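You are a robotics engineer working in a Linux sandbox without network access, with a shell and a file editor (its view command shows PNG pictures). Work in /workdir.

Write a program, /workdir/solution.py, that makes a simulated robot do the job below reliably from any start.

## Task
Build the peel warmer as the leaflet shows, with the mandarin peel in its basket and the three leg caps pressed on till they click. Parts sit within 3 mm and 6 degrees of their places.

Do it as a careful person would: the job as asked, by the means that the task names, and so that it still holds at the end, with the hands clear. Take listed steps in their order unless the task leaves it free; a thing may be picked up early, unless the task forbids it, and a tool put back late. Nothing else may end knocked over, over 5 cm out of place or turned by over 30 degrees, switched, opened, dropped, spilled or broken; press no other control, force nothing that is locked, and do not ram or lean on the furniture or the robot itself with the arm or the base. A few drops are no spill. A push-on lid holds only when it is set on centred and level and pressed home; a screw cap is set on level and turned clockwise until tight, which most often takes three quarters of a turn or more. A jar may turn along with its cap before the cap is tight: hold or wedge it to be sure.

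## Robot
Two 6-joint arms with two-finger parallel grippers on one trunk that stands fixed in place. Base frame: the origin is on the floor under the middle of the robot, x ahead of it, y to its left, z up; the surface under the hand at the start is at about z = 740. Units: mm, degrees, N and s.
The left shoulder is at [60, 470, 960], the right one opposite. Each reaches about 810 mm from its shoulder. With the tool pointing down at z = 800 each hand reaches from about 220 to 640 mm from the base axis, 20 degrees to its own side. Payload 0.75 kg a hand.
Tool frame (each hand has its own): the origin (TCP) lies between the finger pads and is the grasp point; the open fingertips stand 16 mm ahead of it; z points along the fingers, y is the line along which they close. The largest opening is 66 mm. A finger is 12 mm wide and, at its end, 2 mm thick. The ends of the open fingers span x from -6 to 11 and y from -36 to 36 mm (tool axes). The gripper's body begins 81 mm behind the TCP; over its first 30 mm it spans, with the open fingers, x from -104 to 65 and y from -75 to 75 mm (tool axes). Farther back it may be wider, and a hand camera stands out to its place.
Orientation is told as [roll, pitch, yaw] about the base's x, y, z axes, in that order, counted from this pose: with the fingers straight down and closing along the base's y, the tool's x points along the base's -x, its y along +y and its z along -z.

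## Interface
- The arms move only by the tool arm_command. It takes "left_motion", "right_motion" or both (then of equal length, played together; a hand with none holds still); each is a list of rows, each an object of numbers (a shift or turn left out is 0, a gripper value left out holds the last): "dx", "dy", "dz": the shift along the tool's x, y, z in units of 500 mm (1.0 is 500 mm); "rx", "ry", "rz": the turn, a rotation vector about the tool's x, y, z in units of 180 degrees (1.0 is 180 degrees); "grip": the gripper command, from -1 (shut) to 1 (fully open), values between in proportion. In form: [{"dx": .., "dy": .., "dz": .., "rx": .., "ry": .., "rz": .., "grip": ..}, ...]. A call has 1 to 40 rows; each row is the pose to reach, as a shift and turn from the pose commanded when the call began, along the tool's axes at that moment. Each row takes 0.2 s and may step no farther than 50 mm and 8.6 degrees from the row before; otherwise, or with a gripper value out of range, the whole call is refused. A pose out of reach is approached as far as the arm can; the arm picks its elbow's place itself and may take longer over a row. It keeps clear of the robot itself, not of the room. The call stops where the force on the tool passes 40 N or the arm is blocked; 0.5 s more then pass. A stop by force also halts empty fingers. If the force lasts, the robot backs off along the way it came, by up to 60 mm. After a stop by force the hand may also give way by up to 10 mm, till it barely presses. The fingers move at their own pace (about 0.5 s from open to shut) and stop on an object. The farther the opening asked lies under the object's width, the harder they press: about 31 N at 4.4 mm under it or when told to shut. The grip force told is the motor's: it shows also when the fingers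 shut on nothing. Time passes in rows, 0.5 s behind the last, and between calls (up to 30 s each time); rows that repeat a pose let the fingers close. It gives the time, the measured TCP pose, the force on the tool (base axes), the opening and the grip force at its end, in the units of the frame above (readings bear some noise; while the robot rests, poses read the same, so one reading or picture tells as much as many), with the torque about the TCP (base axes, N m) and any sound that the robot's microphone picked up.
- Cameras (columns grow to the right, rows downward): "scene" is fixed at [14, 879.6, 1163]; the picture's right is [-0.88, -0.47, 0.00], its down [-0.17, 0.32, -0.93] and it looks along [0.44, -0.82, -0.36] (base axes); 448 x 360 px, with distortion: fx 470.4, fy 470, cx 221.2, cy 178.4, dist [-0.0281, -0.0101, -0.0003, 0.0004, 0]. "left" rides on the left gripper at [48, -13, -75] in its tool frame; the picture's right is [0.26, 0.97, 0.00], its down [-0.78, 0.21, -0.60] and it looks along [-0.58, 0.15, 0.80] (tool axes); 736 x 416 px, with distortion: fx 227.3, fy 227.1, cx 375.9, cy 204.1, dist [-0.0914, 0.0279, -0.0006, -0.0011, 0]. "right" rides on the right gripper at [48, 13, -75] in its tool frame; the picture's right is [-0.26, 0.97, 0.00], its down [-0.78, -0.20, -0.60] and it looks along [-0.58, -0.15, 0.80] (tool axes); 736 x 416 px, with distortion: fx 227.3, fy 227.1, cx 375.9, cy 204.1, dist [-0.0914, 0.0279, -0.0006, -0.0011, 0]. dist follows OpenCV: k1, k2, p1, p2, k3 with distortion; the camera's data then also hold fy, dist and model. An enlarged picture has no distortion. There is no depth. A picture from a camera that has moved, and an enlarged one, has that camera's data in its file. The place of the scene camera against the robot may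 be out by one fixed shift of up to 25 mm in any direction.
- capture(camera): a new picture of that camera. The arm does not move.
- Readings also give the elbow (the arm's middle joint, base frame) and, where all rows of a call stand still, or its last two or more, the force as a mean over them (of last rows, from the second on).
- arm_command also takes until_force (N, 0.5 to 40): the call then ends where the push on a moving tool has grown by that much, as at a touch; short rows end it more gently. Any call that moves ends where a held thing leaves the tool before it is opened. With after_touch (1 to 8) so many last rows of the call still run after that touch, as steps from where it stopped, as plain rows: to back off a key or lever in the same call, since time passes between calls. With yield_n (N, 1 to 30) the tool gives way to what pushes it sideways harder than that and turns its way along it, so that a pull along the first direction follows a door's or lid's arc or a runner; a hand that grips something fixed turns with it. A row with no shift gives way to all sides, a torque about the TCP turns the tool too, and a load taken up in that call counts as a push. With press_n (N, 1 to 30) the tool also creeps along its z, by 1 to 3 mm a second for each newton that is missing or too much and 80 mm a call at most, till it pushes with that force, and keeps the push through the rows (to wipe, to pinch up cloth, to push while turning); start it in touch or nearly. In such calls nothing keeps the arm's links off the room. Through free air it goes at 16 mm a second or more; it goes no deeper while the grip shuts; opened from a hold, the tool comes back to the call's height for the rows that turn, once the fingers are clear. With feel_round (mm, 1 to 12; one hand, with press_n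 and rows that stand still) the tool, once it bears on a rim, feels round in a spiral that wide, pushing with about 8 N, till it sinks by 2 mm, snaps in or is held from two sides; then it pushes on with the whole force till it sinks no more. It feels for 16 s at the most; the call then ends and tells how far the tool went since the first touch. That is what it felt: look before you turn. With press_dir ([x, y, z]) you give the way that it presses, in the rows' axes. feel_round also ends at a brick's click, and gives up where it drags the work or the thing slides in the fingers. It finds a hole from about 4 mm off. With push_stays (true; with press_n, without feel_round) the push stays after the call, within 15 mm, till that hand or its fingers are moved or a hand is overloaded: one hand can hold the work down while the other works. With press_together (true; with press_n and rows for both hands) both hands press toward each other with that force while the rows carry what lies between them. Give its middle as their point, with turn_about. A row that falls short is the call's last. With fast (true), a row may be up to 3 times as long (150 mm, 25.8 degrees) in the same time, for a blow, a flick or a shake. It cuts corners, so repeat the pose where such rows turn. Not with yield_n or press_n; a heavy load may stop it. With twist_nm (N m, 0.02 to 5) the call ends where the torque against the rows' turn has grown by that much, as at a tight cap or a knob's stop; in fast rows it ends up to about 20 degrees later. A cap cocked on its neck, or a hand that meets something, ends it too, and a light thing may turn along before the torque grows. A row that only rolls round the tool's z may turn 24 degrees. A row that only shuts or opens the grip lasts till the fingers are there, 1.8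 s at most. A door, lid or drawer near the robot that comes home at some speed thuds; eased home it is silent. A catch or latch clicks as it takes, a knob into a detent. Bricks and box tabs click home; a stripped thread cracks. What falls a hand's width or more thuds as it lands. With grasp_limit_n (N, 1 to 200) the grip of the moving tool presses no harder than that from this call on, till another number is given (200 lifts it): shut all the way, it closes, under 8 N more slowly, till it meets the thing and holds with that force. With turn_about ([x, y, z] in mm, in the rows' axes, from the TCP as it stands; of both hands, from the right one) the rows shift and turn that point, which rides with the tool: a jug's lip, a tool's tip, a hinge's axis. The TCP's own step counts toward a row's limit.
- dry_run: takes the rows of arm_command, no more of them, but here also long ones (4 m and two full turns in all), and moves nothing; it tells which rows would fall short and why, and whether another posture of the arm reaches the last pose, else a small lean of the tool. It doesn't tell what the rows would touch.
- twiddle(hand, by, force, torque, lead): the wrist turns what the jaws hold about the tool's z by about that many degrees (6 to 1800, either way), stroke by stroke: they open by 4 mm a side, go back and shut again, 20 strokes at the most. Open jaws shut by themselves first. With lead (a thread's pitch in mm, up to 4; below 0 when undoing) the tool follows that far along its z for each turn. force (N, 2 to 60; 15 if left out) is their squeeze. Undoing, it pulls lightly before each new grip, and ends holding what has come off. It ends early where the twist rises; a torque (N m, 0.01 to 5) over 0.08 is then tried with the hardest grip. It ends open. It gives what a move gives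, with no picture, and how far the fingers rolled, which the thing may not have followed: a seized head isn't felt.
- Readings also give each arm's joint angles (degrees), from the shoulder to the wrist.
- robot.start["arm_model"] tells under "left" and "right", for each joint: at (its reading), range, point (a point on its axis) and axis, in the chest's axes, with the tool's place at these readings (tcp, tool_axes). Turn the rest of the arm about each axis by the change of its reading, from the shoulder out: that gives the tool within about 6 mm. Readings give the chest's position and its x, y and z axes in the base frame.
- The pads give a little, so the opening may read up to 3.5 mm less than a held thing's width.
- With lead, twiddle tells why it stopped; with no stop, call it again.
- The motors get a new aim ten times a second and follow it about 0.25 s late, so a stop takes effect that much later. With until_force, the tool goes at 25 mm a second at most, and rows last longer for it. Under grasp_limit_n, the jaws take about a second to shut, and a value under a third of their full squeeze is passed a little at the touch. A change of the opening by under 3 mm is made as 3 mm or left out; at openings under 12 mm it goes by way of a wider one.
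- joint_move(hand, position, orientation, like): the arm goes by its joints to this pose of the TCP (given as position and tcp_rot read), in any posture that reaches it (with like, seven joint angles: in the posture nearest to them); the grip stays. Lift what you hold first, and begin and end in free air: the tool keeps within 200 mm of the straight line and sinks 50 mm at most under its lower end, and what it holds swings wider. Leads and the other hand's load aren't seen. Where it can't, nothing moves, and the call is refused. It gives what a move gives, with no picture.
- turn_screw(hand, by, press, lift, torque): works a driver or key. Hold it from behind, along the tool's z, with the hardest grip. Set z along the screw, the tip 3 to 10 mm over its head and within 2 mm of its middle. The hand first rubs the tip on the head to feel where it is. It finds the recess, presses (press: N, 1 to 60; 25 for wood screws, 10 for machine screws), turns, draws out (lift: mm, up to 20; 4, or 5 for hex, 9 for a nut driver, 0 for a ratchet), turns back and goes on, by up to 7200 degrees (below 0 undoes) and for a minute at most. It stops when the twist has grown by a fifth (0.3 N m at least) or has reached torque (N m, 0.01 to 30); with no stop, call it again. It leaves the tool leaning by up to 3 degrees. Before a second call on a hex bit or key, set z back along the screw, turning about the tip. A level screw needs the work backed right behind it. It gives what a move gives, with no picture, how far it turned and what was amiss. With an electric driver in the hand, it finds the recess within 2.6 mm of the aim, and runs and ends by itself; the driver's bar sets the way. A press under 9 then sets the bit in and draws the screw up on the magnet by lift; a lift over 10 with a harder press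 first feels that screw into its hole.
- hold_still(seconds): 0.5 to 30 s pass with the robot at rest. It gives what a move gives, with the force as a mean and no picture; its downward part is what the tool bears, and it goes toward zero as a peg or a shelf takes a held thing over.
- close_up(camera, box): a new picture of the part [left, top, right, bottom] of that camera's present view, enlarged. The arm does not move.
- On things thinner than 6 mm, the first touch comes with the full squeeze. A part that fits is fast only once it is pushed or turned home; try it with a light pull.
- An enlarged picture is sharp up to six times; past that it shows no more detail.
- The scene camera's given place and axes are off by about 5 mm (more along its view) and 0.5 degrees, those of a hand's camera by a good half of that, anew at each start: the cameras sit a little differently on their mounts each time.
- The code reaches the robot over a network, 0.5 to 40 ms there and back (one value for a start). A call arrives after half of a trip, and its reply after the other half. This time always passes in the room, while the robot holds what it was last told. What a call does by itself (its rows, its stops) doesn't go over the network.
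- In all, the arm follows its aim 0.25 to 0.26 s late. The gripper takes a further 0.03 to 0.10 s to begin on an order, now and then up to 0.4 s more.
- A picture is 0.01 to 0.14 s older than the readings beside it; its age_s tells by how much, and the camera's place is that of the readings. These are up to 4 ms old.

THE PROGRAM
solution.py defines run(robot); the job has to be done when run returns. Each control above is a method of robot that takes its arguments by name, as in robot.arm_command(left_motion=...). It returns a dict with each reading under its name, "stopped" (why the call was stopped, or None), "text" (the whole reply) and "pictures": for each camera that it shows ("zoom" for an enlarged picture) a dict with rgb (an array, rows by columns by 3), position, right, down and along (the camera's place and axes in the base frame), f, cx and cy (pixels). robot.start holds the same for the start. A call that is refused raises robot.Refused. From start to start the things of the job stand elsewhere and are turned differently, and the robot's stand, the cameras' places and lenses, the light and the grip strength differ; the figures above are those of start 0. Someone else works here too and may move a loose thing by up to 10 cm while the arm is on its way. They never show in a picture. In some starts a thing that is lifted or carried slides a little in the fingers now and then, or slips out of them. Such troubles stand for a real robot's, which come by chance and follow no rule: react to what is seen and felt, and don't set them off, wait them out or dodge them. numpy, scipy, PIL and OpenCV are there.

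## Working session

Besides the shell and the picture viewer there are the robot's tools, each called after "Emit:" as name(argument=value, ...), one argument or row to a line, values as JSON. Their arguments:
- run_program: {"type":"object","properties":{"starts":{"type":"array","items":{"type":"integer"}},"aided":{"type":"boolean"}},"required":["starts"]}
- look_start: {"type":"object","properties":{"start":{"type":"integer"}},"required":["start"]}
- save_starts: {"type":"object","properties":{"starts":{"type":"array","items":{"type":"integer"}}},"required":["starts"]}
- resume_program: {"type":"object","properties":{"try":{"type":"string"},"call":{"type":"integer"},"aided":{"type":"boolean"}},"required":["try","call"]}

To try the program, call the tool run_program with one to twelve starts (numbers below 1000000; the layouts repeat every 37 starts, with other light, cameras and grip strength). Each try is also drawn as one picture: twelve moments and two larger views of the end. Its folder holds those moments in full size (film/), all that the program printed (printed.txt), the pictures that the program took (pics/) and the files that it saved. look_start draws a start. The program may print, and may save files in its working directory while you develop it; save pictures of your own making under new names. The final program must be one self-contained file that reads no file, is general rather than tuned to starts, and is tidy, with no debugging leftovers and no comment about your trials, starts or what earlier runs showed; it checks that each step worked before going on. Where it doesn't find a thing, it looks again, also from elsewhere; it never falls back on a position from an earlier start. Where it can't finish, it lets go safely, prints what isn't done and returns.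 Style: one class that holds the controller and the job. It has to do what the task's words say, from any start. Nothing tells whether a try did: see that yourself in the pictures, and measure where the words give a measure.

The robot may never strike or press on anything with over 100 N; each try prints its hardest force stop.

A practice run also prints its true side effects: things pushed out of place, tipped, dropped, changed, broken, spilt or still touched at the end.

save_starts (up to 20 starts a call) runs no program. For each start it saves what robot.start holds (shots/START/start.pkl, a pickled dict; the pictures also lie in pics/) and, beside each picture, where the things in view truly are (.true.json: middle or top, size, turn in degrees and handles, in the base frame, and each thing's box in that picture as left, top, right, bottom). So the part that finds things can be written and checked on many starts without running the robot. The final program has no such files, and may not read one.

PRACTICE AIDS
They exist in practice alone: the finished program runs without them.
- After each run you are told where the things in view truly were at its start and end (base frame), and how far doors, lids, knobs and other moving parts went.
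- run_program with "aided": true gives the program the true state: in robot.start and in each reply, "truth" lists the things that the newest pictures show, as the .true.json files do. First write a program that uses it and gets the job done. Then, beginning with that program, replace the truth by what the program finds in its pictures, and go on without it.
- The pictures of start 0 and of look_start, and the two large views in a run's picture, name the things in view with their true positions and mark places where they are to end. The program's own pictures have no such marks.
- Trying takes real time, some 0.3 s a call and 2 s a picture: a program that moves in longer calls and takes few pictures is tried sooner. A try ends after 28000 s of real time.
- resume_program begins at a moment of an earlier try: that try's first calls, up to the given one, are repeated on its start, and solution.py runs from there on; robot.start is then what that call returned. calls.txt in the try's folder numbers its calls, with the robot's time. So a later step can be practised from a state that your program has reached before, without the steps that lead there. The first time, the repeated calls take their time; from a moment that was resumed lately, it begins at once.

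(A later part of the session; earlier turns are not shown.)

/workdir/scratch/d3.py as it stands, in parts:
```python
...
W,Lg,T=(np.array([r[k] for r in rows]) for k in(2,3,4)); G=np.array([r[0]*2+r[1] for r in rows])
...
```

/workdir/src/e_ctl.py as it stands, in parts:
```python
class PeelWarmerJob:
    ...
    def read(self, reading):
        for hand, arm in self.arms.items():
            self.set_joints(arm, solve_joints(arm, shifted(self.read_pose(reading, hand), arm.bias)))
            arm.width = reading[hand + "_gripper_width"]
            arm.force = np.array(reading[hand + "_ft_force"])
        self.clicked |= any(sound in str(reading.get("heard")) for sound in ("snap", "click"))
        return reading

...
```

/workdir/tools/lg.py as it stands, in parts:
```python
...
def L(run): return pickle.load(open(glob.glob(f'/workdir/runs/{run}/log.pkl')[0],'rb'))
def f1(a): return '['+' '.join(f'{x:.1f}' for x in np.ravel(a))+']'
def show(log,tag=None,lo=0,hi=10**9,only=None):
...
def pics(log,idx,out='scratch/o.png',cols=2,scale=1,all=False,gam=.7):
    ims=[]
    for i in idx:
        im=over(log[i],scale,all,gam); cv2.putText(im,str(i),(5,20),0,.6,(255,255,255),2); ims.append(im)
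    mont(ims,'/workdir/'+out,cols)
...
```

Emit:
run_program(
  starts=[18,21,25,16,31,32,33,34,35,36],
)

```text
start 18: the program ran to its end; ended at 1016 s after 938 calls; force stops 0; side effects: none; picture: runs/033_start18/film.png
truly, at the start (base frame, mm): peel warmer base middle [461.0, 61.0, 755.0], turned -95.0 degrees; tealight holder middle [308.0, 347.0, 754.0], turned -117.0 degrees; tealight middle [412.0, 276.0, 756.0], turned -83.0 degrees; glass chimney middle [367.0, 456.0, 774.0], turned -81.0 degrees; brass leg middle [414.0, 234.0, 807.0], turned -90.0 degrees; brass leg middle [479.0, 234.0, 807.0], turned -90.0 degrees; brass leg middle [544.0, 234.0, 807.0], turned -90.0 degrees; pot ring middle [488.0, 394.0, 759.0], turned -90.0 degrees; copper pot middle [509.0, -139.0, 776.0], turned -93.0 degrees; steeping basket middle [528.0, -289.0, 772.0], turned 84.0 degrees; mandarin peel middle [285.0, -342.0, 758.0], turned -94.0 degrees; copper lid middle [403.0, -206.0, 764.0], turned -93.0 degrees; leg cap middle [320.0, -249.0, 757.0], turned 99.0 degrees; leg cap middle [435.0, -363.0, 757.0], turned 169.0 degrees; leg cap middle [376.0, -99.0, 757.0], turned -73.0 degrees; peel warmer parts board middle [430.0, -228.0, 744.0], turned -93.0 degrees
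truly, at the end (base frame, mm): peel warmer base middle [460.0, 61.0, 755.0], turned -95.0 degrees; tealight holder middle [460.0, 61.0, 758.0], turned -5.0 degrees; tealight middle [459.0, 61.0, 767.0], turned 141.0 degrees; glass chimney middle [459.0, 61.0, 778.0], turned 154.0 degrees; brass leg middle [522.0, 55.0, 811.0], turned -122.0 degrees; brass leg middle [425.0, 10.0, 811.0], turned -122.0 degrees; brass leg middle [434.0, 117.0, 811.0], turned -108.0 degrees; pot ring middle [454.0, 53.0, 856.0], turned 145.0 degrees; copper pot middle [460.0, 60.0, 850.0], turned -3.0 degrees; steeping basket middle [459.0, 60.0, 866.0], turned -175.0 degrees; copper lid middle [460.0, 61.0, 897.0], turned -2.0 degrees; leg cap middle [522.0, 55.0, 869.0], turned 9.0 degrees; leg cap middle [425.0, 10.0, 869.0], turned 116.0 degrees; leg cap middle [434.0, 117.0, 869.0], turned -102.0 degrees; peel warmer parts board middle [434.0, 349.0, 753.0], turned -90.0 degrees; peel warmer parts board middle [430.0, -228.0, 744.0], turned -93.0 degrees
tealight: it is not where it was
The peel warmer is built.
cpu 101

start 21: the program ran to its end; ended at 1030 s after 947 calls; force stops 0; side effects: none; picture: runs/033_start21/film.png
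truly, at the start (base frame, mm): peel warmer base middle [545.0, 19.0, 755.0], turned 3.0 degrees; tealight holder middle [397.0, 149.0, 754.0], turned 5.0 degrees; tealight middle [380.0, 245.0, 756.0], turned -90.0 degrees; glass chimney middle [359.0, 379.0, 774.0], turned -12.0 degrees; brass leg middle [465.0, 165.0, 807.0], turned -90.0 degrees; brass leg middle [530.0, 165.0, 807.0], turned -90.0 degrees; brass leg middle [595.0, 165.0, 807.0], turned -90.0 degrees; pot ring middle [539.0, 325.0, 759.0], turned -90.0 degrees; copper pot middle [560.0, -158.0, 776.0], turned -90.0 degrees; steeping basket middle [647.0, -290.0, 770.0], turned 36.0 degrees; mandarin peel middle [447.0, -122.0, 758.0], turned 131.0 degrees; copper lid middle [358.0, -373.0, 764.0], turned 158.0 degrees; leg cap middle [377.0, -207.0, 757.0], turned 75.0 degrees; leg cap middle [534.0, -382.0, 757.0], turned 20.0 degrees; leg cap middle [471.0, -311.0, 757.0], turned -132.0 degrees; peel warmer parts board middle [485.0, -250.0, 744.0], turned -90.0 degrees
truly, at the end (base frame, mm): peel warmer base middle [545.0, 19.0, 755.0], turned 3.0 degrees; tealight holder middle [545.0, 20.0, 758.0], turned -84.0 degrees; tealight middle [546.0, 20.0, 767.0], turned -9.0 degrees; glass chimney middle [545.0, 20.0, 778.0], turned 33.0 degrees; brass leg middle [600.0, -9.0, 811.0], turned -179.0 degrees; brass leg middle [493.0, -14.0, 811.0], turned -88.0 degrees; brass leg middle [542.0, 81.0, 811.0], turned -104.0 degrees; pot ring middle [536.0, 14.0, 856.0], turned 123.0 degrees; copper pot middle [544.0, 18.0, 850.0], turned -129.0 degrees; steeping basket middle [544.0, 18.0, 866.0], turned 43.0 degrees; copper lid middle [544.0, 18.0, 897.0], turned 95.0 degrees; leg cap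 middle [542.0, 81.0, 869.0], turned 167.0 degrees; leg cap middle [493.0, -14.0, 869.0], turned -32.0 degrees; leg cap middle [600.0, -9.0, 869.0], turned 177.0 degrees; peel warmer parts board middle [485.0, 281.0, 753.0], turned -90.0 degrees; peel warmer parts board middle [485.0, -250.0, 744.0], turned -90.0 degrees
The peel warmer is built.
cpu 105

start 25: the program ran to its end; ended at 1225 s after 1021 calls; force stops 1, the hardest at 40 N; side effects: none; picture: runs/033_start25/film.png
truly, at the start (base frame, mm): peel warmer base middle [412.0, 25.0, 755.0], turned 95.0 degrees; tealight holder middle [281.0, 164.0, 752.0], turned 31.0 degrees; tealight middle [372.0, 313.0, 756.0], turned -104.0 degrees; glass chimney middle [331.0, 427.0, 774.0], turned -71.0 degrees; brass leg middle [415.0, 165.0, 807.0], turned -90.0 degrees; brass leg middle [480.0, 165.0, 807.0], turned -90.0 degrees; brass leg middle [545.0, 165.0, 807.0], turned -90.0 degrees; pot ring middle [489.0, 325.0, 759.0], turned -90.0 degrees; copper pot middle [524.0, -146.0, 776.0], turned 99.0 degrees; steeping basket middle [555.0, -303.0, 772.0], turned 8.0 degrees; mandarin peel middle [387.0, -412.0, 756.0], turned -35.0 degrees; copper lid middle [294.0, -304.0, 764.0], turned -128.0 degrees; leg cap middle [413.0, -166.0, 757.0], turned -93.0 degrees; leg cap middle [395.0, -355.0, 757.0], turned -171.0 degrees; leg cap middle [448.0, -376.0, 757.0], turned -112.0 degrees; peel warmer parts board middle [435.0, -250.0, 744.0], turned -90.0 degrees
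truly, at the end (base frame, mm): peel warmer base middle [402.0, -168.0, 755.0], turned 77.0 degrees; tealight holder middle [402.0, -168.0, 758.0], turned 13.0 degrees; tealight middle [402.0, -168.0, 767.0], turned -81.0 degrees; glass chimney middle [402.0, -167.0, 778.0], turned -128.0 degrees; brass leg middle [342.0, -154.0, 811.0], turned -106.0 degrees; brass leg middle [444.0, -122.0, 811.0], turned -101.0 degrees; brass leg middle [420.0, -227.0, 811.0], turned -107.0 degrees; pot ring middle [404.0, -176.0, 856.0], turned -163.0 degrees; copper pot middle [401.0, -167.0, 850.0], turned 10.0 degrees; steeping basket middle [401.0, -167.0, 866.0], turned 53.0 degrees; copper lid middle [400.0, -168.0, 897.0], turned 25.0 degrees; leg cap middle [444.0, -122.0, 869.0], turned 179.0 degrees; leg cap middle [420.0, -227.0, 869.0], turned 91.0 degrees; leg cap middle [342.0, -154.0, 869.0], turned 17.0 degrees; peel warmer parts board middle [446.0, -399.0, 744.0], turned -79.0 degrees
tealight holder: stopped in row 6 (left hand): the held thing left the tool; the commanded pose is now the measured one
tealight: stopped in row 3 (left hand): the force on the tool passed its limit at 40 N (the readings are from after the stop); the commanded pose is now the measured one
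glass chimney: it cannot be seated as it lies in the fingers
The peel warmer is built.
cpu 154

start 16: the program ran to its end; ended at 960 s after 872 calls; force stops 0; side effects: none; picture: runs/033_start16/film.png
truly, at the start (base frame, mm): peel warmer base middle [471.0, 11.0, 755.0], turned -91.0 degrees; tealight holder middle [316.0, 179.0, 754.0], turned -56.0 degrees; tealight middle [374.0, 424.0, 756.0], turned -24.0 degrees; glass chimney middle [287.0, 391.0, 774.0], turned 51.0 degrees; brass leg middle [412.0, 168.0, 807.0], turned -90.0 degrees; brass leg middle [477.0, 168.0, 807.0], turned -90.0 degrees; brass leg middle [542.0, 168.0, 807.0], turned -90.0 degrees; pot ring middle [486.0, 328.0, 759.0], turned -90.0 degrees; copper pot middle [520.0, -149.0, 776.0], turned 91.0 degrees; steeping basket middle [571.0, -309.0, 772.0], turned 55.0 degrees; mandarin peel middle [316.0, -223.0, 758.0], turned -132.0 degrees; copper lid middle [380.0, -414.0, 763.0], turned -45.0 degrees; leg cap middle [472.0, -249.0, 757.0], turned -13.0 degrees; leg cap middle [390.0, -264.0, 757.0], turned -67.0 degrees; leg cap middle [370.0, -138.0, 757.0], turned -166.0 degrees; peel warmer parts board middle [431.0, 283.0, 753.0], turned -90.0 degrees
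truly, at the end (base frame, mm): peel warmer base middle [471.0, 11.0, 755.0], turned -91.0 degrees; tealight holder middle [471.0, 12.0, 758.0], turned 28.0 degrees; tealight middle [471.0, 13.0, 767.0], turned 34.0 degrees; glass chimney middle [472.0, 11.0, 778.0], turned 97.0 degrees; brass leg middle [439.0, -42.0, 812.0], turned 161.0 degrees; brass leg middle [534.0, 10.0, 811.0], turned 179.0 degrees; brass leg middle [442.0, 65.0, 811.0], turned -102.0 degrees; pot ring middle [466.0, 3.0, 856.0], turned 148.0 degrees; copper pot middle [471.0, 10.0, 850.0], turned 40.0 degrees; steeping basket middle [471.0, 10.0, 867.0], turned -174.0 degrees; copper lid middle [471.0, 10.0, 898.0], turned 82.0 degrees; leg cap middle [439.0, -42.0, 869.0], turned -15.0 degrees; leg cap middle [442.0, 65.0, 869.0], turned 27.0 degrees; leg cap middle [534.0, 10.0, 869.0], turned -144.0 degrees; peel warmer parts board middle [431.0, 283.0, 753.0], turned -90.0 degrees; peel warmer parts board middle [434.0, -252.0, 744.0], turned -92.0 degrees
The peel warmer is built.
cpu 102

start 31: the program ran to its end; ended at 991 s after 898 calls; force stops 0; side effects: none; picture: runs/033_start31/film.png
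truly, at the start (base frame, mm): peel warmer base middle [492.0, 12.0, 755.0], turned -88.0 degrees; tealight holder middle [296.0, 209.0, 754.0], turned -12.0 degrees; tealight middle [393.0, 441.0, 756.0], turned 56.0 degrees; glass chimney middle [304.0, 324.0, 774.0], turned -173.0 degrees; brass leg middle [399.0, 182.0, 807.0], turned -95.0 degrees; brass leg middle [464.0, 176.0, 807.0], turned -95.0 degrees; brass leg middle [529.0, 171.0, 807.0], turned -95.0 degrees; pot ring middle [486.0, 335.0, 759.0], turned -95.0 degrees; copper pot middle [510.0, -158.0, 776.0], turned -90.0 degrees; steeping basket middle [562.0, -321.0, 772.0], turned -156.0 degrees; mandarin peel middle [456.0, -383.0, 758.0], turned 9.0 degrees; copper lid middle [407.0, -230.0, 764.0], turned -90.0 degrees; leg cap middle [294.0, -111.0, 757.0], turned 20.0 degrees; leg cap middle [343.0, -285.0, 757.0], turned -98.0 degrees; leg cap middle [329.0, -144.0, 757.0], turned 1.0 degrees; peel warmer parts board middle [429.0, 295.0, 753.0], turned -95.0 degrees
truly, at the end (base frame, mm): peel warmer base middle [492.0, 12.0, 755.0], turned -88.0 degrees; tealight holder middle [492.0, 12.0, 758.0], turned 59.0 degrees; tealight middle [492.0, 11.0, 767.0], turned 105.0 degrees; glass chimney middle [490.0, 12.0, 778.0], turned -111.0 degrees; brass leg middle [554.0, 14.0, 812.0], turned 178.0 degrees; brass leg middle [462.0, -43.0, 812.0], turned 164.0 degrees; brass leg middle [459.0, 64.0, 811.0], turned -104.0 degrees; pot ring middle [487.0, 3.0, 856.0], turned 152.0 degrees; copper pot middle [491.0, 10.0, 850.0], turned -113.0 degrees; steeping basket middle [491.0, 11.0, 867.0], turned -45.0 degrees; copper lid middle [491.0, 11.0, 898.0], turned -161.0 degrees; leg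 cap middle [554.0, 14.0, 869.0], turned 117.0 degrees; leg cap middle [462.0, -43.0, 869.0], turned -12.0 degrees; leg cap middle [459.0, 64.0, 869.0], turned 25.0 degrees; peel warmer parts board middle [428.0, 295.0, 753.0], turned -95.0 degrees; peel warmer parts board middle [435.0, -250.0, 744.0], turned -90.0 degrees
The peel warmer is built.
cpu 97

start 32: the program ran to its end; ended at 990 s after 895 calls; force stops 0; side effects: none; picture: runs/033_start32/film.png
truly, at the start (base frame, mm): peel warmer base middle [427.0, 60.0, 755.0], turned -178.0 degrees; tealight holder middle [427.0, 257.0, 754.0], turned 98.0 degrees; tealight middle [286.0, 253.0, 754.0], turned -179.0 degrees; glass chimney middle [280.0, 411.0, 772.0], turned 145.0 degrees; brass leg middle [420.0, 207.0, 807.0], turned -90.0 degrees; brass leg middle [485.0, 207.0, 807.0], turned -90.0 degrees; brass leg middle [550.0, 208.0, 807.0], turned -90.0 degrees; pot ring middle [493.0, 367.0, 759.0], turned -90.0 degrees; copper pot middle [517.0, -118.0, 776.0], turned -91.0 degrees; steeping basket middle [584.0, -262.0, 772.0], turned 165.0 degrees; mandarin peel middle [307.0, -151.0, 758.0], turned 154.0 degrees; copper lid middle [439.0, -318.0, 764.0], turned 100.0 degrees; leg cap middle [405.0, -138.0, 757.0], turned 118.0 degrees; leg cap middle [366.0, -358.0, 757.0], turned 18.0 degrees; leg cap middle [308.0, -254.0, 757.0], turned -45.0 degrees; peel warmer parts board middle [439.0, 322.0, 753.0], turned -90.0 degrees
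truly, at the end (base frame, mm): peel warmer base middle [427.0, 60.0, 755.0], turned -178.0 degrees; tealight holder middle [427.0, 60.0, 758.0], turned 141.0 degrees; tealight middle [427.0, 61.0, 767.0], turned -39.0 degrees; glass chimney middle [427.0, 60.0, 778.0], turned -98.0 degrees; brass leg middle [430.0, -2.0, 811.0], turned -104.0 degrees; brass leg middle [480.0, 93.0, 812.0], turned -88.0 degrees; brass leg middle [372.0, 89.0, 812.0], turned -103.0 degrees; pot ring middle [428.0, 51.0, 856.0], turned -177.0 degrees; copper pot middle [427.0, 59.0, 850.0], turned 2.0 degrees; steeping basket middle [426.0, 59.0, 867.0], turned -81.0 degrees; copper lid middle [427.0, 59.0, 898.0], turned -145.0 degrees; leg cap middle [430.0, -2.0, 869.0], turned -126.0 degrees; leg cap middle [372.0, 89.0, 869.0], turned 133.0 degrees; leg cap middle [480.0, 93.0, 869.0], turned -118.0 degrees; peel warmer parts board middle [439.0, 322.0, 753.0], turned -90.0 degrees; peel warmer parts board middle [441.0, -209.0, 744.0], turned -91.0 degrees
The peel warmer is built.
cpu 105

start 33: the program ran to its end; ended at 948 s after 851 calls; force stops 0; side effects: none; picture: runs/033_start33/film.png
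truly, at the start (base frame, mm): peel warmer base middle [478.0, -34.0, 755.0], turned -98.0 degrees; tealight holder middle [384.0, 370.0, 754.0], turned 169.0 degrees; tealight middle [360.0, 140.0, 756.0], turned -2.0 degrees; glass chimney middle [300.0, 369.0, 774.0], turned -23.0 degrees; brass leg middle [412.0, 128.0, 807.0], turned -91.0 degrees; brass leg middle [477.0, 127.0, 807.0], turned -91.0 degrees; brass leg middle [542.0, 126.0, 807.0], turned -91.0 degrees; pot ring middle [488.0, 287.0, 759.0], turned -91.0 degrees; copper pot middle [538.0, -208.0, 776.0], turned 88.0 degrees; steeping basket middle [553.0, -412.0, 772.0], turned -104.0 degrees; mandarin peel middle [321.0, -288.0, 758.0], turned 153.0 degrees; copper lid middle [294.0, -468.0, 763.0], turned -110.0 degrees; leg cap middle [420.0, -171.0, 757.0], turned -1.0 degrees; leg cap middle [319.0, -147.0, 757.0], turned -99.0 degrees; leg cap middle [379.0, -305.0, 757.0], turned -167.0 degrees; peel warmer parts board middle [435.0, -300.0, 744.0], turned -90.0 degrees
truly, at the end (base frame, mm): peel warmer base middle [478.0, -34.0, 755.0], turned -98.0 degrees; tealight holder middle [478.0, -33.0, 758.0], turned -119.0 degrees; tealight middle [477.0, -33.0, 767.0], turned -76.0 degrees; glass chimney middle [477.0, -34.0, 778.0], turned 32.0 degrees; brass leg middle [539.0, -43.0, 812.0], turned -71.0 degrees; brass leg middle [439.0, -83.0, 812.0], turned 164.0 degrees; brass leg middle [455.0, 24.0, 812.0], turned -93.0 degrees; pot ring middle [472.0, -41.0, 856.0], turned 142.0 degrees; copper pot middle [477.0, -34.0, 850.0], turned 91.0 degrees; steeping basket middle [477.0, -34.0, 867.0], turned -92.0 degrees; copper lid middle [478.0, -34.0, 898.0], turned 71.0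 degrees; leg cap middle [439.0, -83.0, 869.0], turned 37.0 degrees; leg cap middle [539.0, -42.0, 869.0], turned 144.0 degrees; leg cap middle [455.0, 24.0, 869.0], turned 123.0 degrees; peel warmer parts board middle [435.0, -300.0, 744.0], turned -90.0 degrees; peel warmer parts board middle [447.0, 232.0, 753.0], turned -87.0 degrees
The peel warmer is built.
cpu 99

start 34: the program ran to its end; ended at 1150 s after 1052 calls; force stops 0; side effects: none; picture: runs/033_start34/film.png
truly, at the start (base frame, mm): peel warmer base middle [552.0, -28.0, 755.0], turned -92.0 degrees; tealight holder middle [367.0, 212.0, 754.0], turned 35.0 degrees; tealight middle [548.0, 233.0, 756.0], turned 68.0 degrees; glass chimney middle [387.0, 393.0, 774.0], turned -171.0 degrees; brass leg middle [470.0, 181.0, 807.0], turned -88.0 degrees; brass leg middle [535.0, 184.0, 807.0], turned -88.0 degrees; brass leg middle [600.0, 186.0, 807.0], turned -88.0 degrees; pot ring middle [538.0, 344.0, 759.0], turned -88.0 degrees; copper pot middle [565.0, -192.0, 776.0], turned -90.0 degrees; steeping basket middle [602.0, -399.0, 772.0], turned 72.0 degrees; mandarin peel middle [336.0, -372.0, 755.0], turned -1.0 degrees; copper lid middle [443.0, -307.0, 764.0], turned -42.0 degrees; leg cap middle [353.0, -310.0, 757.0], turned -167.0 degrees; leg cap middle [442.0, -204.0, 757.0], turned -127.0 degrees; leg cap middle [478.0, -402.0, 757.0], turned 40.0 degrees; peel warmer parts board middle [490.0, -284.0, 744.0], turned -90.0 degrees
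truly, at the end (base frame, mm): peel warmer base middle [552.0, -28.0, 755.0], turned -92.0 degrees; tealight holder middle [551.0, -28.0, 758.0], turned 82.0 degrees; tealight middle [552.0, -28.0, 767.0], turned -63.0 degrees; glass chimney middle [551.0, -28.0, 778.0], turned -137.0 degrees; brass leg middle [614.0, -30.0, 811.0], turned 164.0 degrees; brass leg middle [519.0, -81.0, 811.0], turned -169.0 degrees; brass leg middle [522.0, 27.0, 811.0], turned -102.0 degrees; pot ring middle [547.0, -36.0, 856.0], turned 148.0 degrees; copper pot middle [551.0, -27.0, 850.0], turned -115.0 degrees; steeping basket middle [551.0, -28.0, 866.0], turned 43.0 degrees; copper lid middle [551.0, -29.0, 897.0], turned -105.0 degrees; leg cap middle [614.0, -30.0, 869.0], turned -61.0 degrees; leg cap middle [522.0, 27.0, 869.0], turned -32.0 degrees; leg cap middle [519.0, -81.0, 869.0], turned -22.0 degrees; peel warmer parts board middle [485.0, 297.0, 753.0], turned -88.0 degrees; peel warmer parts board middle [490.0, -284.0, 744.0], turned -90.0 degrees
tealight: it cannot be seated as it lies in the fingers
The peel warmer is built.
cpu 106

start 35: the program ran to its end; ended at 1099 s after 987 calls; force stops 0; side effects: none; picture: runs/033_start35/film.png
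truly, at the start (base frame, mm): peel warmer base middle [525.0, 65.0, 755.0], turned -3.0 degrees; tealight holder middle [376.0, 222.0, 754.0], turned -88.0 degrees; tealight middle [394.0, 465.0, 756.0], turned -158.0 degrees; glass chimney middle [405.0, 312.0, 774.0], turned -142.0 degrees; brass leg middle [461.0, 224.0, 807.0], turned -88.0 degrees; brass leg middle [526.0, 226.0, 807.0], turned -88.0 degrees; brass leg middle [591.0, 228.0, 807.0], turned -88.0 degrees; pot ring middle [531.0, 387.0, 759.0], turned -88.0 degrees; copper pot middle [560.0, -108.0, 776.0], turned -90.0 degrees; steeping basket middle [649.0, -258.0, 769.0], turned 173.0 degrees; mandarin peel middle [494.0, -332.0, 758.0], turned -129.0 degrees; copper lid middle [488.0, -234.0, 764.0], turned 125.0 degrees; leg cap middle [429.0, -322.0, 757.0], turned -91.0 degrees; leg cap middle [409.0, -263.0, 757.0], turned -31.0 degrees; leg cap middle [449.0, -114.0, 757.0], turned -175.0 degrees; peel warmer parts board middle [485.0, -200.0, 744.0], turned -90.0 degrees
truly, at the end (base frame, mm): peel warmer base middle [525.0, 65.0, 755.0], turned -3.0 degrees; tealight holder middle [524.0, 66.0, 758.0], turned -145.0 degrees; tealight middle [525.0, 65.0, 767.0], turned -106.0 degrees; glass chimney middle [525.0, 66.0, 778.0], turned -54.0 degrees; brass leg middle [577.0, 31.0, 811.0], turned 155.0 degrees; brass leg middle [469.0, 37.0, 811.0], turned -109.0 degrees; brass leg middle [528.0, 128.0, 812.0], turned -95.0 degrees; pot ring middle [517.0, 61.0, 856.0], turned 117.0 degrees; copper pot middle [525.0, 64.0, 850.0], turned -142.0 degrees; steeping basket middle [524.0, 64.0, 866.0], turned -134.0 degrees; copper lid middle [523.0, 65.0, 897.0], turned 57.0 degrees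; leg cap middle [577.0, 31.0, 869.0], turned 19.0 degrees; leg cap middle [528.0, 128.0, 869.0], turned -25.0 degrees; leg cap middle [469.0, 37.0, 869.0], turned -76.0 degrees; peel warmer parts board middle [478.0, 340.0, 753.0], turned -88.0 degrees; peel warmer parts board middle [485.0, -200.0, 744.0], turned -90.0 degrees
tealight holder: it is not where it was
leg cap: not seated yet
The peel warmer is built.
cpu 120

start 36: the program ran to its end; ended at 1584 s after 1351 calls; force stops 0; side effects: none; picture: runs/033_start36/film.png
truly, at the start (base frame, mm): peel warmer base middle [484.0, 16.0, 755.0], turned -89.0 degrees; tealight holder middle [308.0, 146.0, 754.0], turned -131.0 degrees; tealight middle [434.0, 205.0, 756.0], turned -1.0 degrees; glass chimney middle [343.0, 262.0, 774.0], turned 120.0 degrees; brass leg middle [419.0, 161.0, 807.0], turned -89.0 degrees; brass leg middle [484.0, 163.0, 807.0], turned -89.0 degrees; brass leg middle [549.0, 164.0, 807.0], turned -89.0 degrees; pot ring middle [490.0, 323.0, 759.0], turned -89.0 degrees; copper pot middle [510.0, -158.0, 776.0], turned -90.0 degrees; steeping basket middle [598.0, -289.0, 769.0], turned -129.0 degrees; mandarin peel middle [430.0, -106.0, 758.0], turned 0.0 degrees; copper lid middle [412.0, -264.0, 764.0], turned 87.0 degrees; leg cap middle [330.0, -394.0, 757.0], turned 117.0 degrees; leg cap middle [347.0, -339.0, 757.0], turned 169.0 degrees; leg cap middle [293.0, -124.0, 757.0], turned 90.0 degrees; peel warmer parts board middle [435.0, -250.0, 744.0], turned -90.0 degrees
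truly, at the end (base frame, mm): peel warmer base middle [484.0, 16.0, 755.0], turned -89.0 degrees; tealight holder middle [484.0, 15.0, 758.0], turned 158.0 degrees; tealight middle [485.0, 15.0, 767.0], turned 25.0 degrees; glass chimney middle [484.0, 15.0, 778.0], turned 26.0 degrees; brass leg middle [546.0, 16.0, 811.0], turned 165.0 degrees; brass leg middle [328.0, -48.0, 747.0], turned -138.0 degrees; brass leg middle [453.0, -38.0, 811.0], turned -159.0 degrees; pot ring middle [490.0, 323.0, 759.0], turned -89.0 degrees; copper pot middle [510.0, -158.0, 776.0], turned -90.0 degrees; steeping basket middle [598.0, -289.0, 769.0], turned -129.0 degrees; mandarin peel middle [430.0, -106.0, 758.0], turned 0.0 degrees; copper lid middle [412.0, -264.0, 764.0], turned 87.0 degrees; leg cap middle [330.0, -394.0, 757.0], turned 117.0 degrees; leg cap middle [347.0, -339.0, 757.0], turned 169.0 degrees; leg cap middle [293.0, -124.0, 757.0], turned 90.0 degrees; peel warmer parts board middle [436.0, 277.0, 753.0], turned -89.0 degrees
leg: not seated yet
leg: it is not to be seen
leg: it is not to be seen
leg: it is not to be seen
leg: it is not to be seen
leg: it is not to be seen
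leg: it is not to be seen
leg: it is not to be seen
leg: it is not where it was
leg: it is not to be seen
leg: it is not to be seen
leg: it is not to be seen
leg: it is not to be seen
Giving up: the leg could not be fitted
Not fitted: leg, pot ring, leg cap, leg cap, leg cap, copper pot, steeping basket, mandarin peel, copper lid
cpu 294
```

```bash
cd /workdir && cat > scratch/q1.py <<'E'
exec(open('/workdir/tools/lg.py').read())
log=L('033_start25')
show(log,'holder'); 
i=[k for k,d in enumerate(log) if d['tag']=='tealight']
show(log,'tealight',hi=i[0]+60)
E
python scratch/q1.py | cut -c1-190
```

```text
109 171 arm_c inspect/travel at[238.4 220.8 943.0] w0.0 F[4.2 -5.2 0.4]
110 0 captu inspect/survey
111 0 close inspect rec holder [280.2 161.0 744.4] tilt14 f0.76
112 175 arm_c pick/grip_at at[238.2 220.7 942.9] w61.9 F[0.4 -0.5 1.4]
113 179 arm_c pick/grip_at/travel at[283.1 170.1 814.8] w61.9 F[-3.9 3.5 1.9]
114 0 close pick/grip_at/track holder True [279.9 161.1 745.0] ax[-14.2 0.4] f0.73 n399
115 181 arm_c pick/grip_at/slide at[281.4 165.6 780.5] w61.9 F[1.2 -0.9 3.1]
116 0 close pick/grip_at/track holder True [280.0 161.4 744.8] ax[-14.2 0.3] f0.71 n415
117 182 arm_c pick/grip_at/steer miss[-1.1 0.9 -0.3] tz770.3 F[0.0 1.1 2.5]
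118 183 arm_c pick/grip_at/steer miss[-1.4 1.9 -1.2] tz762.4 F[-1.5 1.8 2.3]
119 184 arm_c pick/grip_at/steer miss[0.4 -0.2 0.4] tz757.5 F[-0.4 1.9 3.7]
120 185 arm_c grip_at/settle/steer miss[0.5 -2.0 1.0] tz755.5 F[1.4 0.1 3.2]
121 186 arm_c grip_at/settle/steer miss[0.1 -0.2 0.2] tz755.5 F[-0.7 0.9 2.1]
122 189 arm_c pick/grip_at at[275.9 163.3 754.3] w46.4 F[-2.8 4.0 3.7]
123 191 arm_c pick/slide at[277.2 161.9 789.0] w46.4 F[-1.0 0.3 -5.7]
124 0 close pick/track holder True [279.6 161.8 779.8] ax[-13.7 0.3] f0.66 n382 grip[3.4 0.1 20.2] gax[-19.1 0.1 -54.0]
125 194 arm_c put_on/travel STOP stopped in row 6 (left hand): the held thing left the tool; 
126 195 arm_c recover at[336.9 101.9 799.2] w14.0 F[-0.7 0.0 0.8]
127 197 arm_c recover/slide at[335.8 107.4 845.0] w14.0 F[5.1 -5.5 -4.1]
128 197 joint recover
129 200 arm_c find_base_again/travel at[401.4 98.6 902.7] w14.0 F[0.8 -1.9 -4.7]
130 0 close find_base_again/track base True [408.1 20.1 738.1] ax[0.0 0.1] f0.68 n515
131 0 close track base True [408.2 19.9 738.0] ax[0.0 0.1] f0.67 n514
132 0 close track holder False [408.2 19.9 750.0] ax[0.0 0.0] f0.16 n289
133 203 arm_c inspect/find/travel at[368.3 261.7 966.1] w14.0 F[7.5 -4.6 0.3]
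134 205 arm_c inspect/find/survey at[367.0 263.3 965.8] w0.0 F[6.5 -3.9 -0.2]
135 0 captu inspect/find/survey
136 0 close inspect/find/survey rec holder [317.7 124.9 745.5] tilt0 f0.78
137 208 arm_c inspect/travel at[216.3 140.5 931.4] w0.0 F[1.0 -7.7 0.1]
138 0 captu inspect/survey
139 0 close inspect rec holder [318.5 124.5 746.6] tilt0 f0.78
140 213 arm_c pick/grip_at at[216.2 140.8 931.3] w61.9 F[1.0 1.4 0.3]
141 218 arm_c pick/grip_at/travel at[323.8 133.4 817.3] w61.9 F[-4.7 4.4 2.1]
142 0 close pick/grip_at/track holder True [318.3 124.7 746.4] ax[-0.1 0.0] f0.79 n392
143 220 arm_c pick/grip_at/slide at[321.5 129.1 782.8] w61.9 F[0.9 -0.9 2.1]
144 0 close pick/grip_at/track holder True [318.2 125.1 746.5] ax[-0.1 -0.2] f0.79 n409
145 221 arm_c pick/grip_at/steer miss[-1.2 0.7 -1.7] tz772.3 F[0.0 0.8 3.9]
146 222 arm_c pick/grip_at/steer miss[0.1 0.7 1.0] tz764.4 F[0.2 0.9 2.4]
147 223 arm_c pick/grip_at/steer miss[-2.3 2.2 -1.8] tz759.5 F[-2.0 2.5 3.5]
148 224 arm_c grip_at/settle/steer miss[0.1 -1.7 0.4] tz757.5 F[-2.4 2.9 2.6]
149 225 arm_c grip_at/settle/steer miss[0.4 0.4 -0.7] tz757.5 F[-1.2 1.1 1.3]
150 226 arm_c grip_at/settle/steer miss[-2.3 0.4 -0.6] tz757.5 F[-2.4 2.7 1.4]
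151 227 arm_c grip_at/settle/steer miss[0.7 0.0 -0.4] tz757.5 F[-2.5 2.5 1.2]
152 230 arm_c pick/grip_at at[319.8 124.1 757.2] w46.4 F[-0.4 -0.1 1.9]
153 232 arm_c pick/slide at[320.7 123.7 791.5] w46.4 F[-0.7 -0.1 -5.1]
154 0 close pick/track holder True [320.8 123.3 781.1] ax[-0.2 0.1] f0.71 n376 grip[1.8 0.0 21.3] gax[-10.9 0.5 -56.2]
155 234 arm_c put_on/travel at[409.1 20.2 800.7] w46.4 F[-8.5 10.0 0.2]
156 0 close put_on/track holder True [409.6 20.0 790.1] ax[-0.2 -0.2] f0.76 n377 grip[1.8 0.0 21.2] gax[-11.0 0.6 -56.2]
157 0 close put_on/track base True [408.1 20.7 738.5] ax[0.0 0.2] f0.65 n246
158 236 arm_c put_on/slide at[408.5 21.1 781.9] w46.4 F[-1.0 0.2 2.1]
159 0 close put_on/track holder True [408.6 20.8 771.6] ax[-0.1 0.1] f0.79 n377 grip[1.8 0.0 21.2] gax[-10.8 0.4 -56.3]
160 0 close put_on/track base True [407.9 20.8 738.6] ax[-0.0 0.1] f0.70 n241
161 237 arm_c put_on/settle/steer miss[0.6 0.1 0.8] tz765.6 F[0.7 -1.7 2.5]
162 0 close put_on/track holder True [408.7 20.8 766.4] ax[-0.2 0.2] f0.78 n378 grip[1.8 0.0 21.3] gax[-10.8 0.4 -56.3]
163 0 close put_on/track base True [407.7 20.7 738.5] ax[-0.1 0.2] f0.71 n238
164 239 arm_c put_on/settle/steer miss[-1.5 1.4 -3.0] tz760.5 F[-3.3 3.2 1.4]
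165 240 arm_c put_on/settle/steer miss[-0.4 0.5 -5.3] tz760.5 F[2.0 -2.4 0.7]
166 241 arm_c put_on/settle/steer miss[0.2 0.1 0.7] tz760.5 F[-7.7 6.7 0.3]
167 242 arm_c put_on/settle/steer miss[3.3 -0.6 3.1] tz758.0 F[-2.6 3.7 0.6]
168 243 arm_c put_on/settle/steer miss[1.1 0.1 1.5] tz758.0 F[-4.1 4.0 1.3]
169 244 arm_c put_on/settle/steer miss[0.1 -0.6 1.2] tz758.0 F[0.3 0.1 1.8]
170 244 arm_c put_on/settle/steer miss[-1.1 0.6 -1.3] tz758.0 F[-1.5 2.5 1.6]
171 245 arm_c put_on/settle/steer miss[-1.1 -0.3 -0.9] tz758.0 F[-9.0 9.9 1.3]
172 246 arm_c put_on/settle/steer miss[0.2 0.3 -1.0] tz758.0 F[-4.9 5.0 2.1]
173 247 arm_c put_on/lower/steer miss[0.2 0.0 1.3] tz754.0 F[-5.8 7.0 2.2]
174 248 arm_c put_on/lower/steer miss[0.1 -0.5 -0.0] tz752.3 F[-1.9 2.7 2.3]
175 249 arm_c put_on/lower/steer miss[-0.1 -0.5 0.5] tz750.5 F[-9.3 11.3 3.2]
176 250 arm_c put_on/let_go at[407.9 20.0 761.4] w46.4 F[-6.1 6.1 3.3]
177 252 arm_c put_on/let_go at[407.6 19.7 761.3] w54.4 F[5.1 -6.1 0.0]
178 253 arm_c put_on/let_go/steer miss[-0.5 0.9 -2.4] tz766.2 F[-8.1 8.8 1.8]
179 255 arm_c put_on/let_go/slide at[415.5 27.1 823.3] w54.4 F[8.6 -8.6 -2.0]
180 0 close track base True [407.9 20.5 738.9] ax[-0.1 0.2] f0.65 n371
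181 0 close track holder True [408.0 19.7 750.5] ax[-0.1 0.3] f0.80 n391
182 259 arm_c inspect/travel at[308.8 343.2 948.7] w54.4 F[5.5 -2.9 2.0]
183 261 arm_c inspect/survey at[308.0 344.0 947.9] w0.0 F[1.8 -0.1 -2.2]
184 0 captu inspect/survey
185 0 close inspect rec tealight [373.0 308.9 744.2] tilt1 f0.77
186 265 arm_c pick/grip_at at[307.9 343.8 948.0] w52.2 F[0.3 -1.0 -1.4]
187 268 arm_c pick/grip_at/travel at[365.8 304.2 816.9] w52.2 F[-3.9 3.1 1.8]
188 0 close pick/grip_at/track tealight True [371.4 309.3 745.8] ax[-0.2 -0.1] f0.68 n236
189 270 arm_c pick/grip_at/slide at[370.1 305.7 785.0] w52.2 F[1.2 -1.0 3.8]
190 0 close pick/grip_at/track tealight True [371.4 309.2 746.2] ax[0.0 -0.2] f0.71 n239
191 271 arm_c pick/grip_at/steer miss[-1.2 0.9 -1.2] tz774.5 F[-1.8 0.8 2.9]
192 272 arm_c pick/grip_at/steer miss[-0.4 -0.3 -0.2] tz766.6 F[-0.6 -0.3 3.2]
193 273 arm_c pick/grip_at/steer miss[-0.2 0.6 0.8] tz761.7 F[-0.9 0.5 3.3]
194 274 arm_c grip_at/settle/steer miss[0.4 -0.3 -0.3] tz759.7 F[0.1 0.4 3.1]
195 277 arm_c pick/grip_at at[371.0 309.5 758.5] w37.1 F[-0.9 1.2 4.4]
196 279 arm_c pick/slide at[372.4 308.3 792.9] w37.1 F[-0.5 -0.3 -6.0]
197 0 close pick/track tealight True [372.1 307.9 781.1] ax[1.8 1.2] f0.62 n194 grip[2.2 0.0 22.6] gax[-12.1 -0.1 -56.0]
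198 283 arm_c put_on/travel at[455.1 60.3 816.8] w36.7 F[6.0 13.1 12.1]
199 0 close put_on/track tealight True [456.1 60.1 804.8] ax[-2.4 -1.3] f0.66 n186 grip[2.0 0.2 23.1] gax[-11.7 -1.3 -56.1]
200 0 close put_on/track base False [407.9 20.5 738.9] ax[-0.1 0.2] f0.12 n308
201 0 close put_on/track holder False [407.8 20.5 750.9] ax[-0.1 0.2] f0.09 n201
202 286 arm_c put_on/find_base_again/travel at[422.7 58.1 843.9] w36.7 F[18.0 -9.7 -18.1]
203 0 close put_on/find_base_again/track base False [407.9 20.5 738.9] ax[-0.1 0.2] f0.09 n479
204 287 arm_c put_on/find_base_again/travel STOP stopped in row 3 (left hand): the force on the tool passed i
205 288 arm_c recover/slide at[415.1 58.0 889.5] w37.1 F[0.0 -0.7 -3.6]
206 289 joint recover
207 0 close recover/track tealight True [414.5 59.3 877.7] ax[3.5 -7.0] f0.66 n195 grip[2.0 0.2 23.2] gax[-11.5 -1.5 -56.1]
208 292 arm_c recover/put_down/travel at[380.8 213.5 801.0] w37.1 F[6.6 -6.8 -3.0]
209 294 arm_c recover/put_down/slide at[381.1 213.7 779.1] w37.1 F[1.2 -0.6 2.6]
210 295 arm_c put_down/settle/steer miss[0.4 0.6 -0.4] tz763.0 F[0.0 -0.2 3.3]
211 296 arm_c put_down/settle/steer miss[-0.1 -0.3 -0.6] tz763.0 F[0.4 0.2 2.1]
212 296 arm_c put_down/lower/steer miss[-1.0 -0.4 -0.0] tz759.3 F[0.2 -0.4 2.6]
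213 298 arm_c put_down/lower/steer miss[-0.6 -0.8 -0.0] tz756.3 F[0.8 -0.3 2.8]
214 298 arm_c put_down/lower/steer miss[1.2 0.9 0.1] tz753.3 F[1.4 -0.7 2.3]
215 300 arm_c put_down/lower/steer miss[-0.2 -1.1 0.3] tz750.4 F[1.2 -0.7 2.4]
216 300 arm_c put_down/lower/steer miss[-0.3 -0.2 0.5] tz747.7 F[2.0 -1.7 1.9]
217 301 arm_c put_down/lower/steer miss[-0.8 0.9 0.3] tz745.2 F[-3.6 3.2 6.9]
218 302 arm_c put_down/lower/steer miss[0.9 -0.3 1.0] tz742.5 F[-1.7 1.3 8.0]
219 303 arm_c recover/put_down/let_go at[379.9 213.9 755.8] w37.1 F[-4.0 1.7 5.2]
220 305 arm_c recover/put_down/let_go at[379.8 213.8 755.7] w45.4 F[0.2 -1.3 0.1]
221 307 arm_c put_down/let_go/steer miss[-0.1 2.4 -2.7] tz760.6 F[4.1 -2.8 -5.7]
222 309 arm_c put_down/let_go/slide at[368.9 213.9 813.7] w45.4 F[5.9 -5.2 -4.4]
223 311 arm_c find_base_again/travel at[336.0 52.5 902.5] w45.4 F[-3.2 5.6 1.0]
224 0 close find_base_again/track base False [407.9 20.5 738.9] ax[-0.1 0.2] f0.08 n590
225 314 arm_c find_base_again/travel at[367.6 68.8 1033.7] w45.4 F[-5.8 8.0 -3.8]
226 0 close find_base_again
227 0 close find_base_again/track base True [398.6 -74.8 746.0] ax[1.3 -1.9] f0.40 n663
228 318 arm_c inspect/travel at[278.8 203.4 929.8] w45.4 F[3.4 -6.6 -0.1]
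229 320 arm_c inspect/survey at[278.1 203.3 929.8] w0.0 F[3.1 -6.6 0.2]
230 0 captu inspect/survey
231 0 close inspect rec tealight [380.8 214.5 745.2] tilt0 f0.81
232 324 arm_c pick/grip_at at[277.5 203.5 929.6] w51.8 F[1.1 -1.4 1.0]
233 329 arm_c pick/grip_at/travel at[388.4 233.1 816.4] w51.8 F[-4.7 1.4 2.4]
234 0 close pick/grip_at/track tealight True [379.8 214.5 746.0] ax[0.3 0.5] f0.72 n231
235 331 arm_c pick/grip_at/slide at[384.4 223.8 782.9] w51.8 F[1.1 0.1 2.7]
236 0 close pick/grip_at/track tealight True [379.6 214.6 746.1] ax[0.3 0.5] f0.77 n237
237 332 arm_c pick/grip_at/steer miss[-0.7 -0.6 -0.5] tz773.6 F[-0.8 0.9 2.0]
238 334 arm_c pick/grip_at/steer miss[-0.2 1.3 -0.3] tz766.1 F[-1.3 1.2 2.6]
239 334 arm_c pick/grip_at/steer miss[-1.6 1.8 -0.6] tz761.5 F[-3.0 2.2 2.3]
240 335 arm_c grip_at/settle/steer miss[1.8 -1.9 1.0] tz759.6 F[0.7 0.5 2.0]
241 336 arm_c grip_at/settle/steer miss[0.2 0.6 -0.1] tz759.6 F[0.3 0.5 1.0]
242 340 arm_c pick/grip_at at[377.5 214.7 759.4] w37.1 F[-1.5 0.0 3.3]
```

View /workdir/runs/033_start25/film.png

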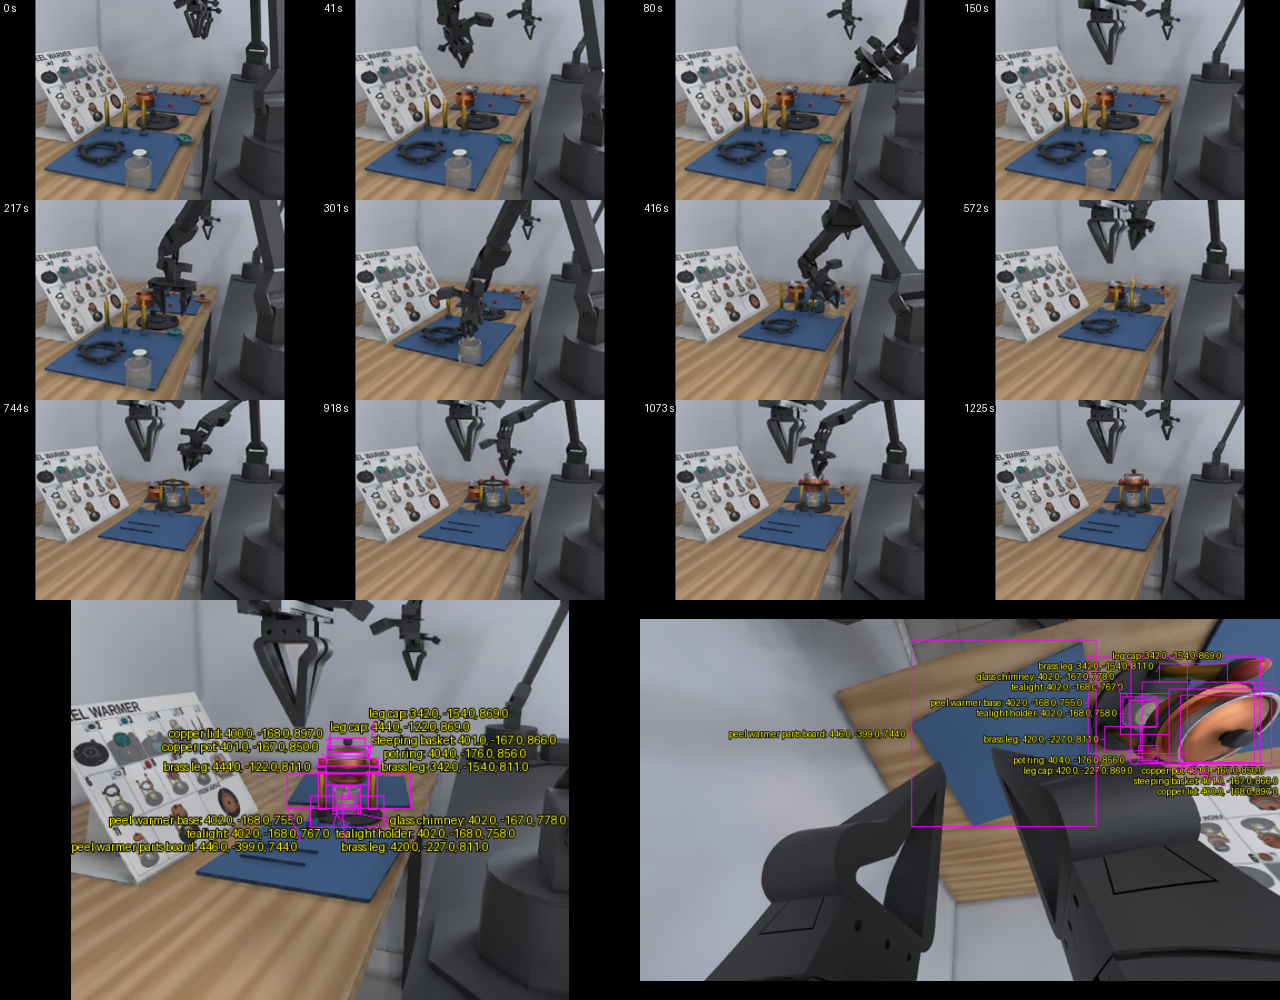

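```bash
cd /workdir && cat > scratch/q1.py <<'E'
exec(open('/workdir/tools/lg.py').read())
log=L('033_start25')
for i in (108,110,111,135,138,184,197,199):
    d=log[i]
    if 'things' in d: print(i,[(k,f1(T[:3,3])) for k,T in d['things'] if k in('leg','stand','ring','chimney')])
show(log,lo=60,hi=110)
d=log[198]; print(d['sendargs']); 
pics(log,[184,197,199,200],all=True)
E
python scratch/q1.py | cut -c1-400
```

```text
108 [('chimney', '[332.5 425.6 744.6]'), ('leg', '[546.4 159.9 742.5]'), ('leg', '[481.5 161.8 740.0]'), ('ring', '[479.4 319.5 754.2]'), ('stand', '[546.4 159.9 746.7]'), ('stand', '[481.5 161.8 746.7]')]
110 [('chimney', '[332.5 425.6 744.6]'), ('leg', '[546.4 159.9 742.5]'), ('leg', '[481.5 161.8 740.0]'), ('leg', '[476.0 161.5 747.4]'), ('ring', '[479.4 319.5 754.2]'), ('stand', '[546.4 159.9 746.7]'), ('stand', '[476.0 161.5 746.7]')]
111 [('chimney', '[332.5 425.6 744.6]'), ('leg', '[546.4 159.9 742.5]'), ('leg', '[481.5 161.8 740.0]'), ('leg', '[476.0 161.5 747.4]'), ('ring', '[479.4 319.5 754.2]'), ('stand', '[546.4 159.9 746.7]'), ('stand', '[476.0 161.5 746.7]')]
135 [('chimney', '[332.5 425.6 744.6]'), ('leg', '[546.4 159.9 742.5]'), ('leg', '[481.5 161.8 740.0]'), ('leg', '[476.0 161.5 747.4]'), ('ring', '[479.4 319.5 754.2]'), ('stand', '[546.4 159.9 746.7]'), ('stand', '[476.0 161.5 746.7]')]
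138 [('chimney', '[332.5 425.6 744.6]'), ('leg', '[546.4 159.9 742.5]'), ('leg', '[481.5 161.8 740.0]'), ('leg', '[476.0 161.5 747.4]'), ('ring', '[479.4 319.5 754.2]'), ('stand', '[546.4 159.9 746.7]'), ('stand', '[476.0 161.5 746.7]')]
184 [('chimney', '[332.5 425.6 744.6]'), ('leg', '[546.4 159.9 742.5]'), ('leg', '[481.5 161.8 740.0]'), ('leg', '[476.0 161.5 747.4]'), ('ring', '[479.4 319.5 754.2]'), ('stand', '[546.4 159.9 746.7]'), ('stand', '[476.0 161.5 746.7]')]
197 [('chimney', '[332.8 424.2 744.5]'), ('leg', '[546.4 159.9 742.5]'), ('leg', '[481.5 161.8 740.0]'), ('leg', '[476.0 161.5 747.4]'), ('ring', '[479.4 319.5 754.2]'), ('stand', '[546.4 159.9 746.7]'), ('stand', '[476.0 161.5 746.7]')]
199 [('chimney', '[332.8 424.2 744.5]'), ('leg', '[546.4 159.9 742.5]'), ('leg', '[481.5 161.8 740.0]'), ('leg', '[476.0 161.5 747.4]'), ('ring', '[479.4 319.5 754.2]'), ('stand', '[546.4 159.9 746.7]'), ('stand', '[476.0 161.5 746.7]')]
60 124 arm_c travel at[409.6 -11.2 939.2] w0.0 F[-9.3 -10.8 -3.5]
61 0 close 
62 129 arm_c travel at[289.1 -470.4 1027.8] w0.0 F[5.6 0.7 2.1]
63 132 arm_c travel at[418.2 59.7 998.8] w0.0 F[-7.9 9.4 -3.3]
64 0 captu survey
65 0 close survey rec pot [292.4 -278.2 716.0] tilt1 f0.24
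66 0 close survey rec basket [262.6 -178.7 769.2] tilt24 f0.12
67 0 close survey rec basket [583.5 241.7 721.7] tilt28 f0.15
68 0 close survey rec basket [565.3 111.3 756.1] tilt28 f0.16
69 0 close survey rec lid [284.0 -307.8 745.5] tilt0 f0.68
70 0 close survey rec chimney [309.3 -253.5 748.8] tilt12 f0.16
71 0 close survey rec tealight [587.8 241.5 749.0] tilt27 f0.18
72 0 close survey rec tealight [236.1 -184.4 746.1] tilt25 f0.14
73 0 close survey rec tealight [602.0 103.5 748.1] tilt28 f0.28
74 0 close survey rec peel [515.3 193.7 745.6] tilt25 f0.17
75 0 close survey rec cap [406.1 -172.5 743.8] tilt0 f0.76
76 0 close survey rec leg [546.4 159.9 742.5] tilt0 f0.64
77 0 close survey rec leg [481.5 161.8 740.0] tilt0 f0.62
78 141 arm_c find/travel at[291.2 470.0 1026.7] w0.0 F[3.7 -0.9 2.3]
79 144 arm_c find/travel at[422.6 -246.2 990.1] w0.0 F[-5.7 -3.3 -1.0]
80 0 captu find/survey
81 0 close find/survey rec basket [543.4 156.7 712.9] tilt25 f0.15
82 0 close find/survey rec basket [422.3 -618.2 743.8] tilt27 f0.17
83 0 close find/survey rec basket [358.6 -637.9 727.1] tilt29 f0.19
84 0 close find/survey rec peel [376.3 -409.9 746.7] tilt28 f0.50
85 0 close find/survey rec cap [385.5 -360.2 744.5] tilt0 f0.79
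86 0 close find/survey rec cap [438.6 -381.8 745.2] tilt0 f0.77
87 150 arm_c find/travel at[290.2 -468.1 1027.7] w0.0 F[4.2 0.4 2.8]
88 153 arm_c find/travel at[416.6 224.6 988.1] w0.0 F[-8.6 6.0 -2.7]
89 0 captu find/survey
90 0 close find/survey rec ring [484.9 343.8 752.9] tilt3 f0.17
91 0 close find/survey rec ring [479.4 319.5 754.2] tilt1 f0.49
92 0 close find/survey rec basket [376.4 306.5 733.5] tilt16 f0.14
93 0 close find/survey rec basket [333.9 395.3 711.4] tilt24 f0.13
94 0 close find/survey rec basket [224.0 52.7 721.4] tilt12 f0.12
95 0 close find/survey rec chimney [332.5 425.6 744.6] tilt0 f0.63
96 0 close find/survey rec holder [279.0 162.1 743.7] tilt14 f0.74
97 0 close find/survey rec tealight [371.8 309.9 746.7] tilt1 f0.84
98 159 arm_c find/travel at[292.3 469.1 1027.2] w0.0 F[4.6 -0.6 3.1]
99 162 arm_c find/travel at[514.6 -374.3 989.8] w0.0 F[-11.6 -2.7 -4.4]
100 0 captu find/survey
101 0 close find/survey rec pot [517.9 -152.0 746.0] tilt0 f0.67
102 0 close find/survey rec basket [546.8 -309.7 745.5] tilt0 f0.79
103 165 arm_c find/travel at[290.5 -467.8 1029.5] w0.0 F[4.6 -0.2 2.4]
104 167 arm_c find/travel at[429.1 398.4 987.9] w0.0 F[-7.5 1.2 -3.1]
105 0 captu find/survey
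106 0 close find/survey rec leg [409.8 176.6 738.5] tilt0 f0.20
107 0 close find/survey rec leg [482.3 139.0 748.7] tilt0 f0.25
108 0 close find/survey rec leg [476.0 161.5 747.4] tilt0 f0.70
109 171 arm_c inspect/travel at[238.4 220.8 943.0] w0.0 F[4.2 -5.2 0.4]
110 0 captu inspect/survey
((30, 3), {})
```

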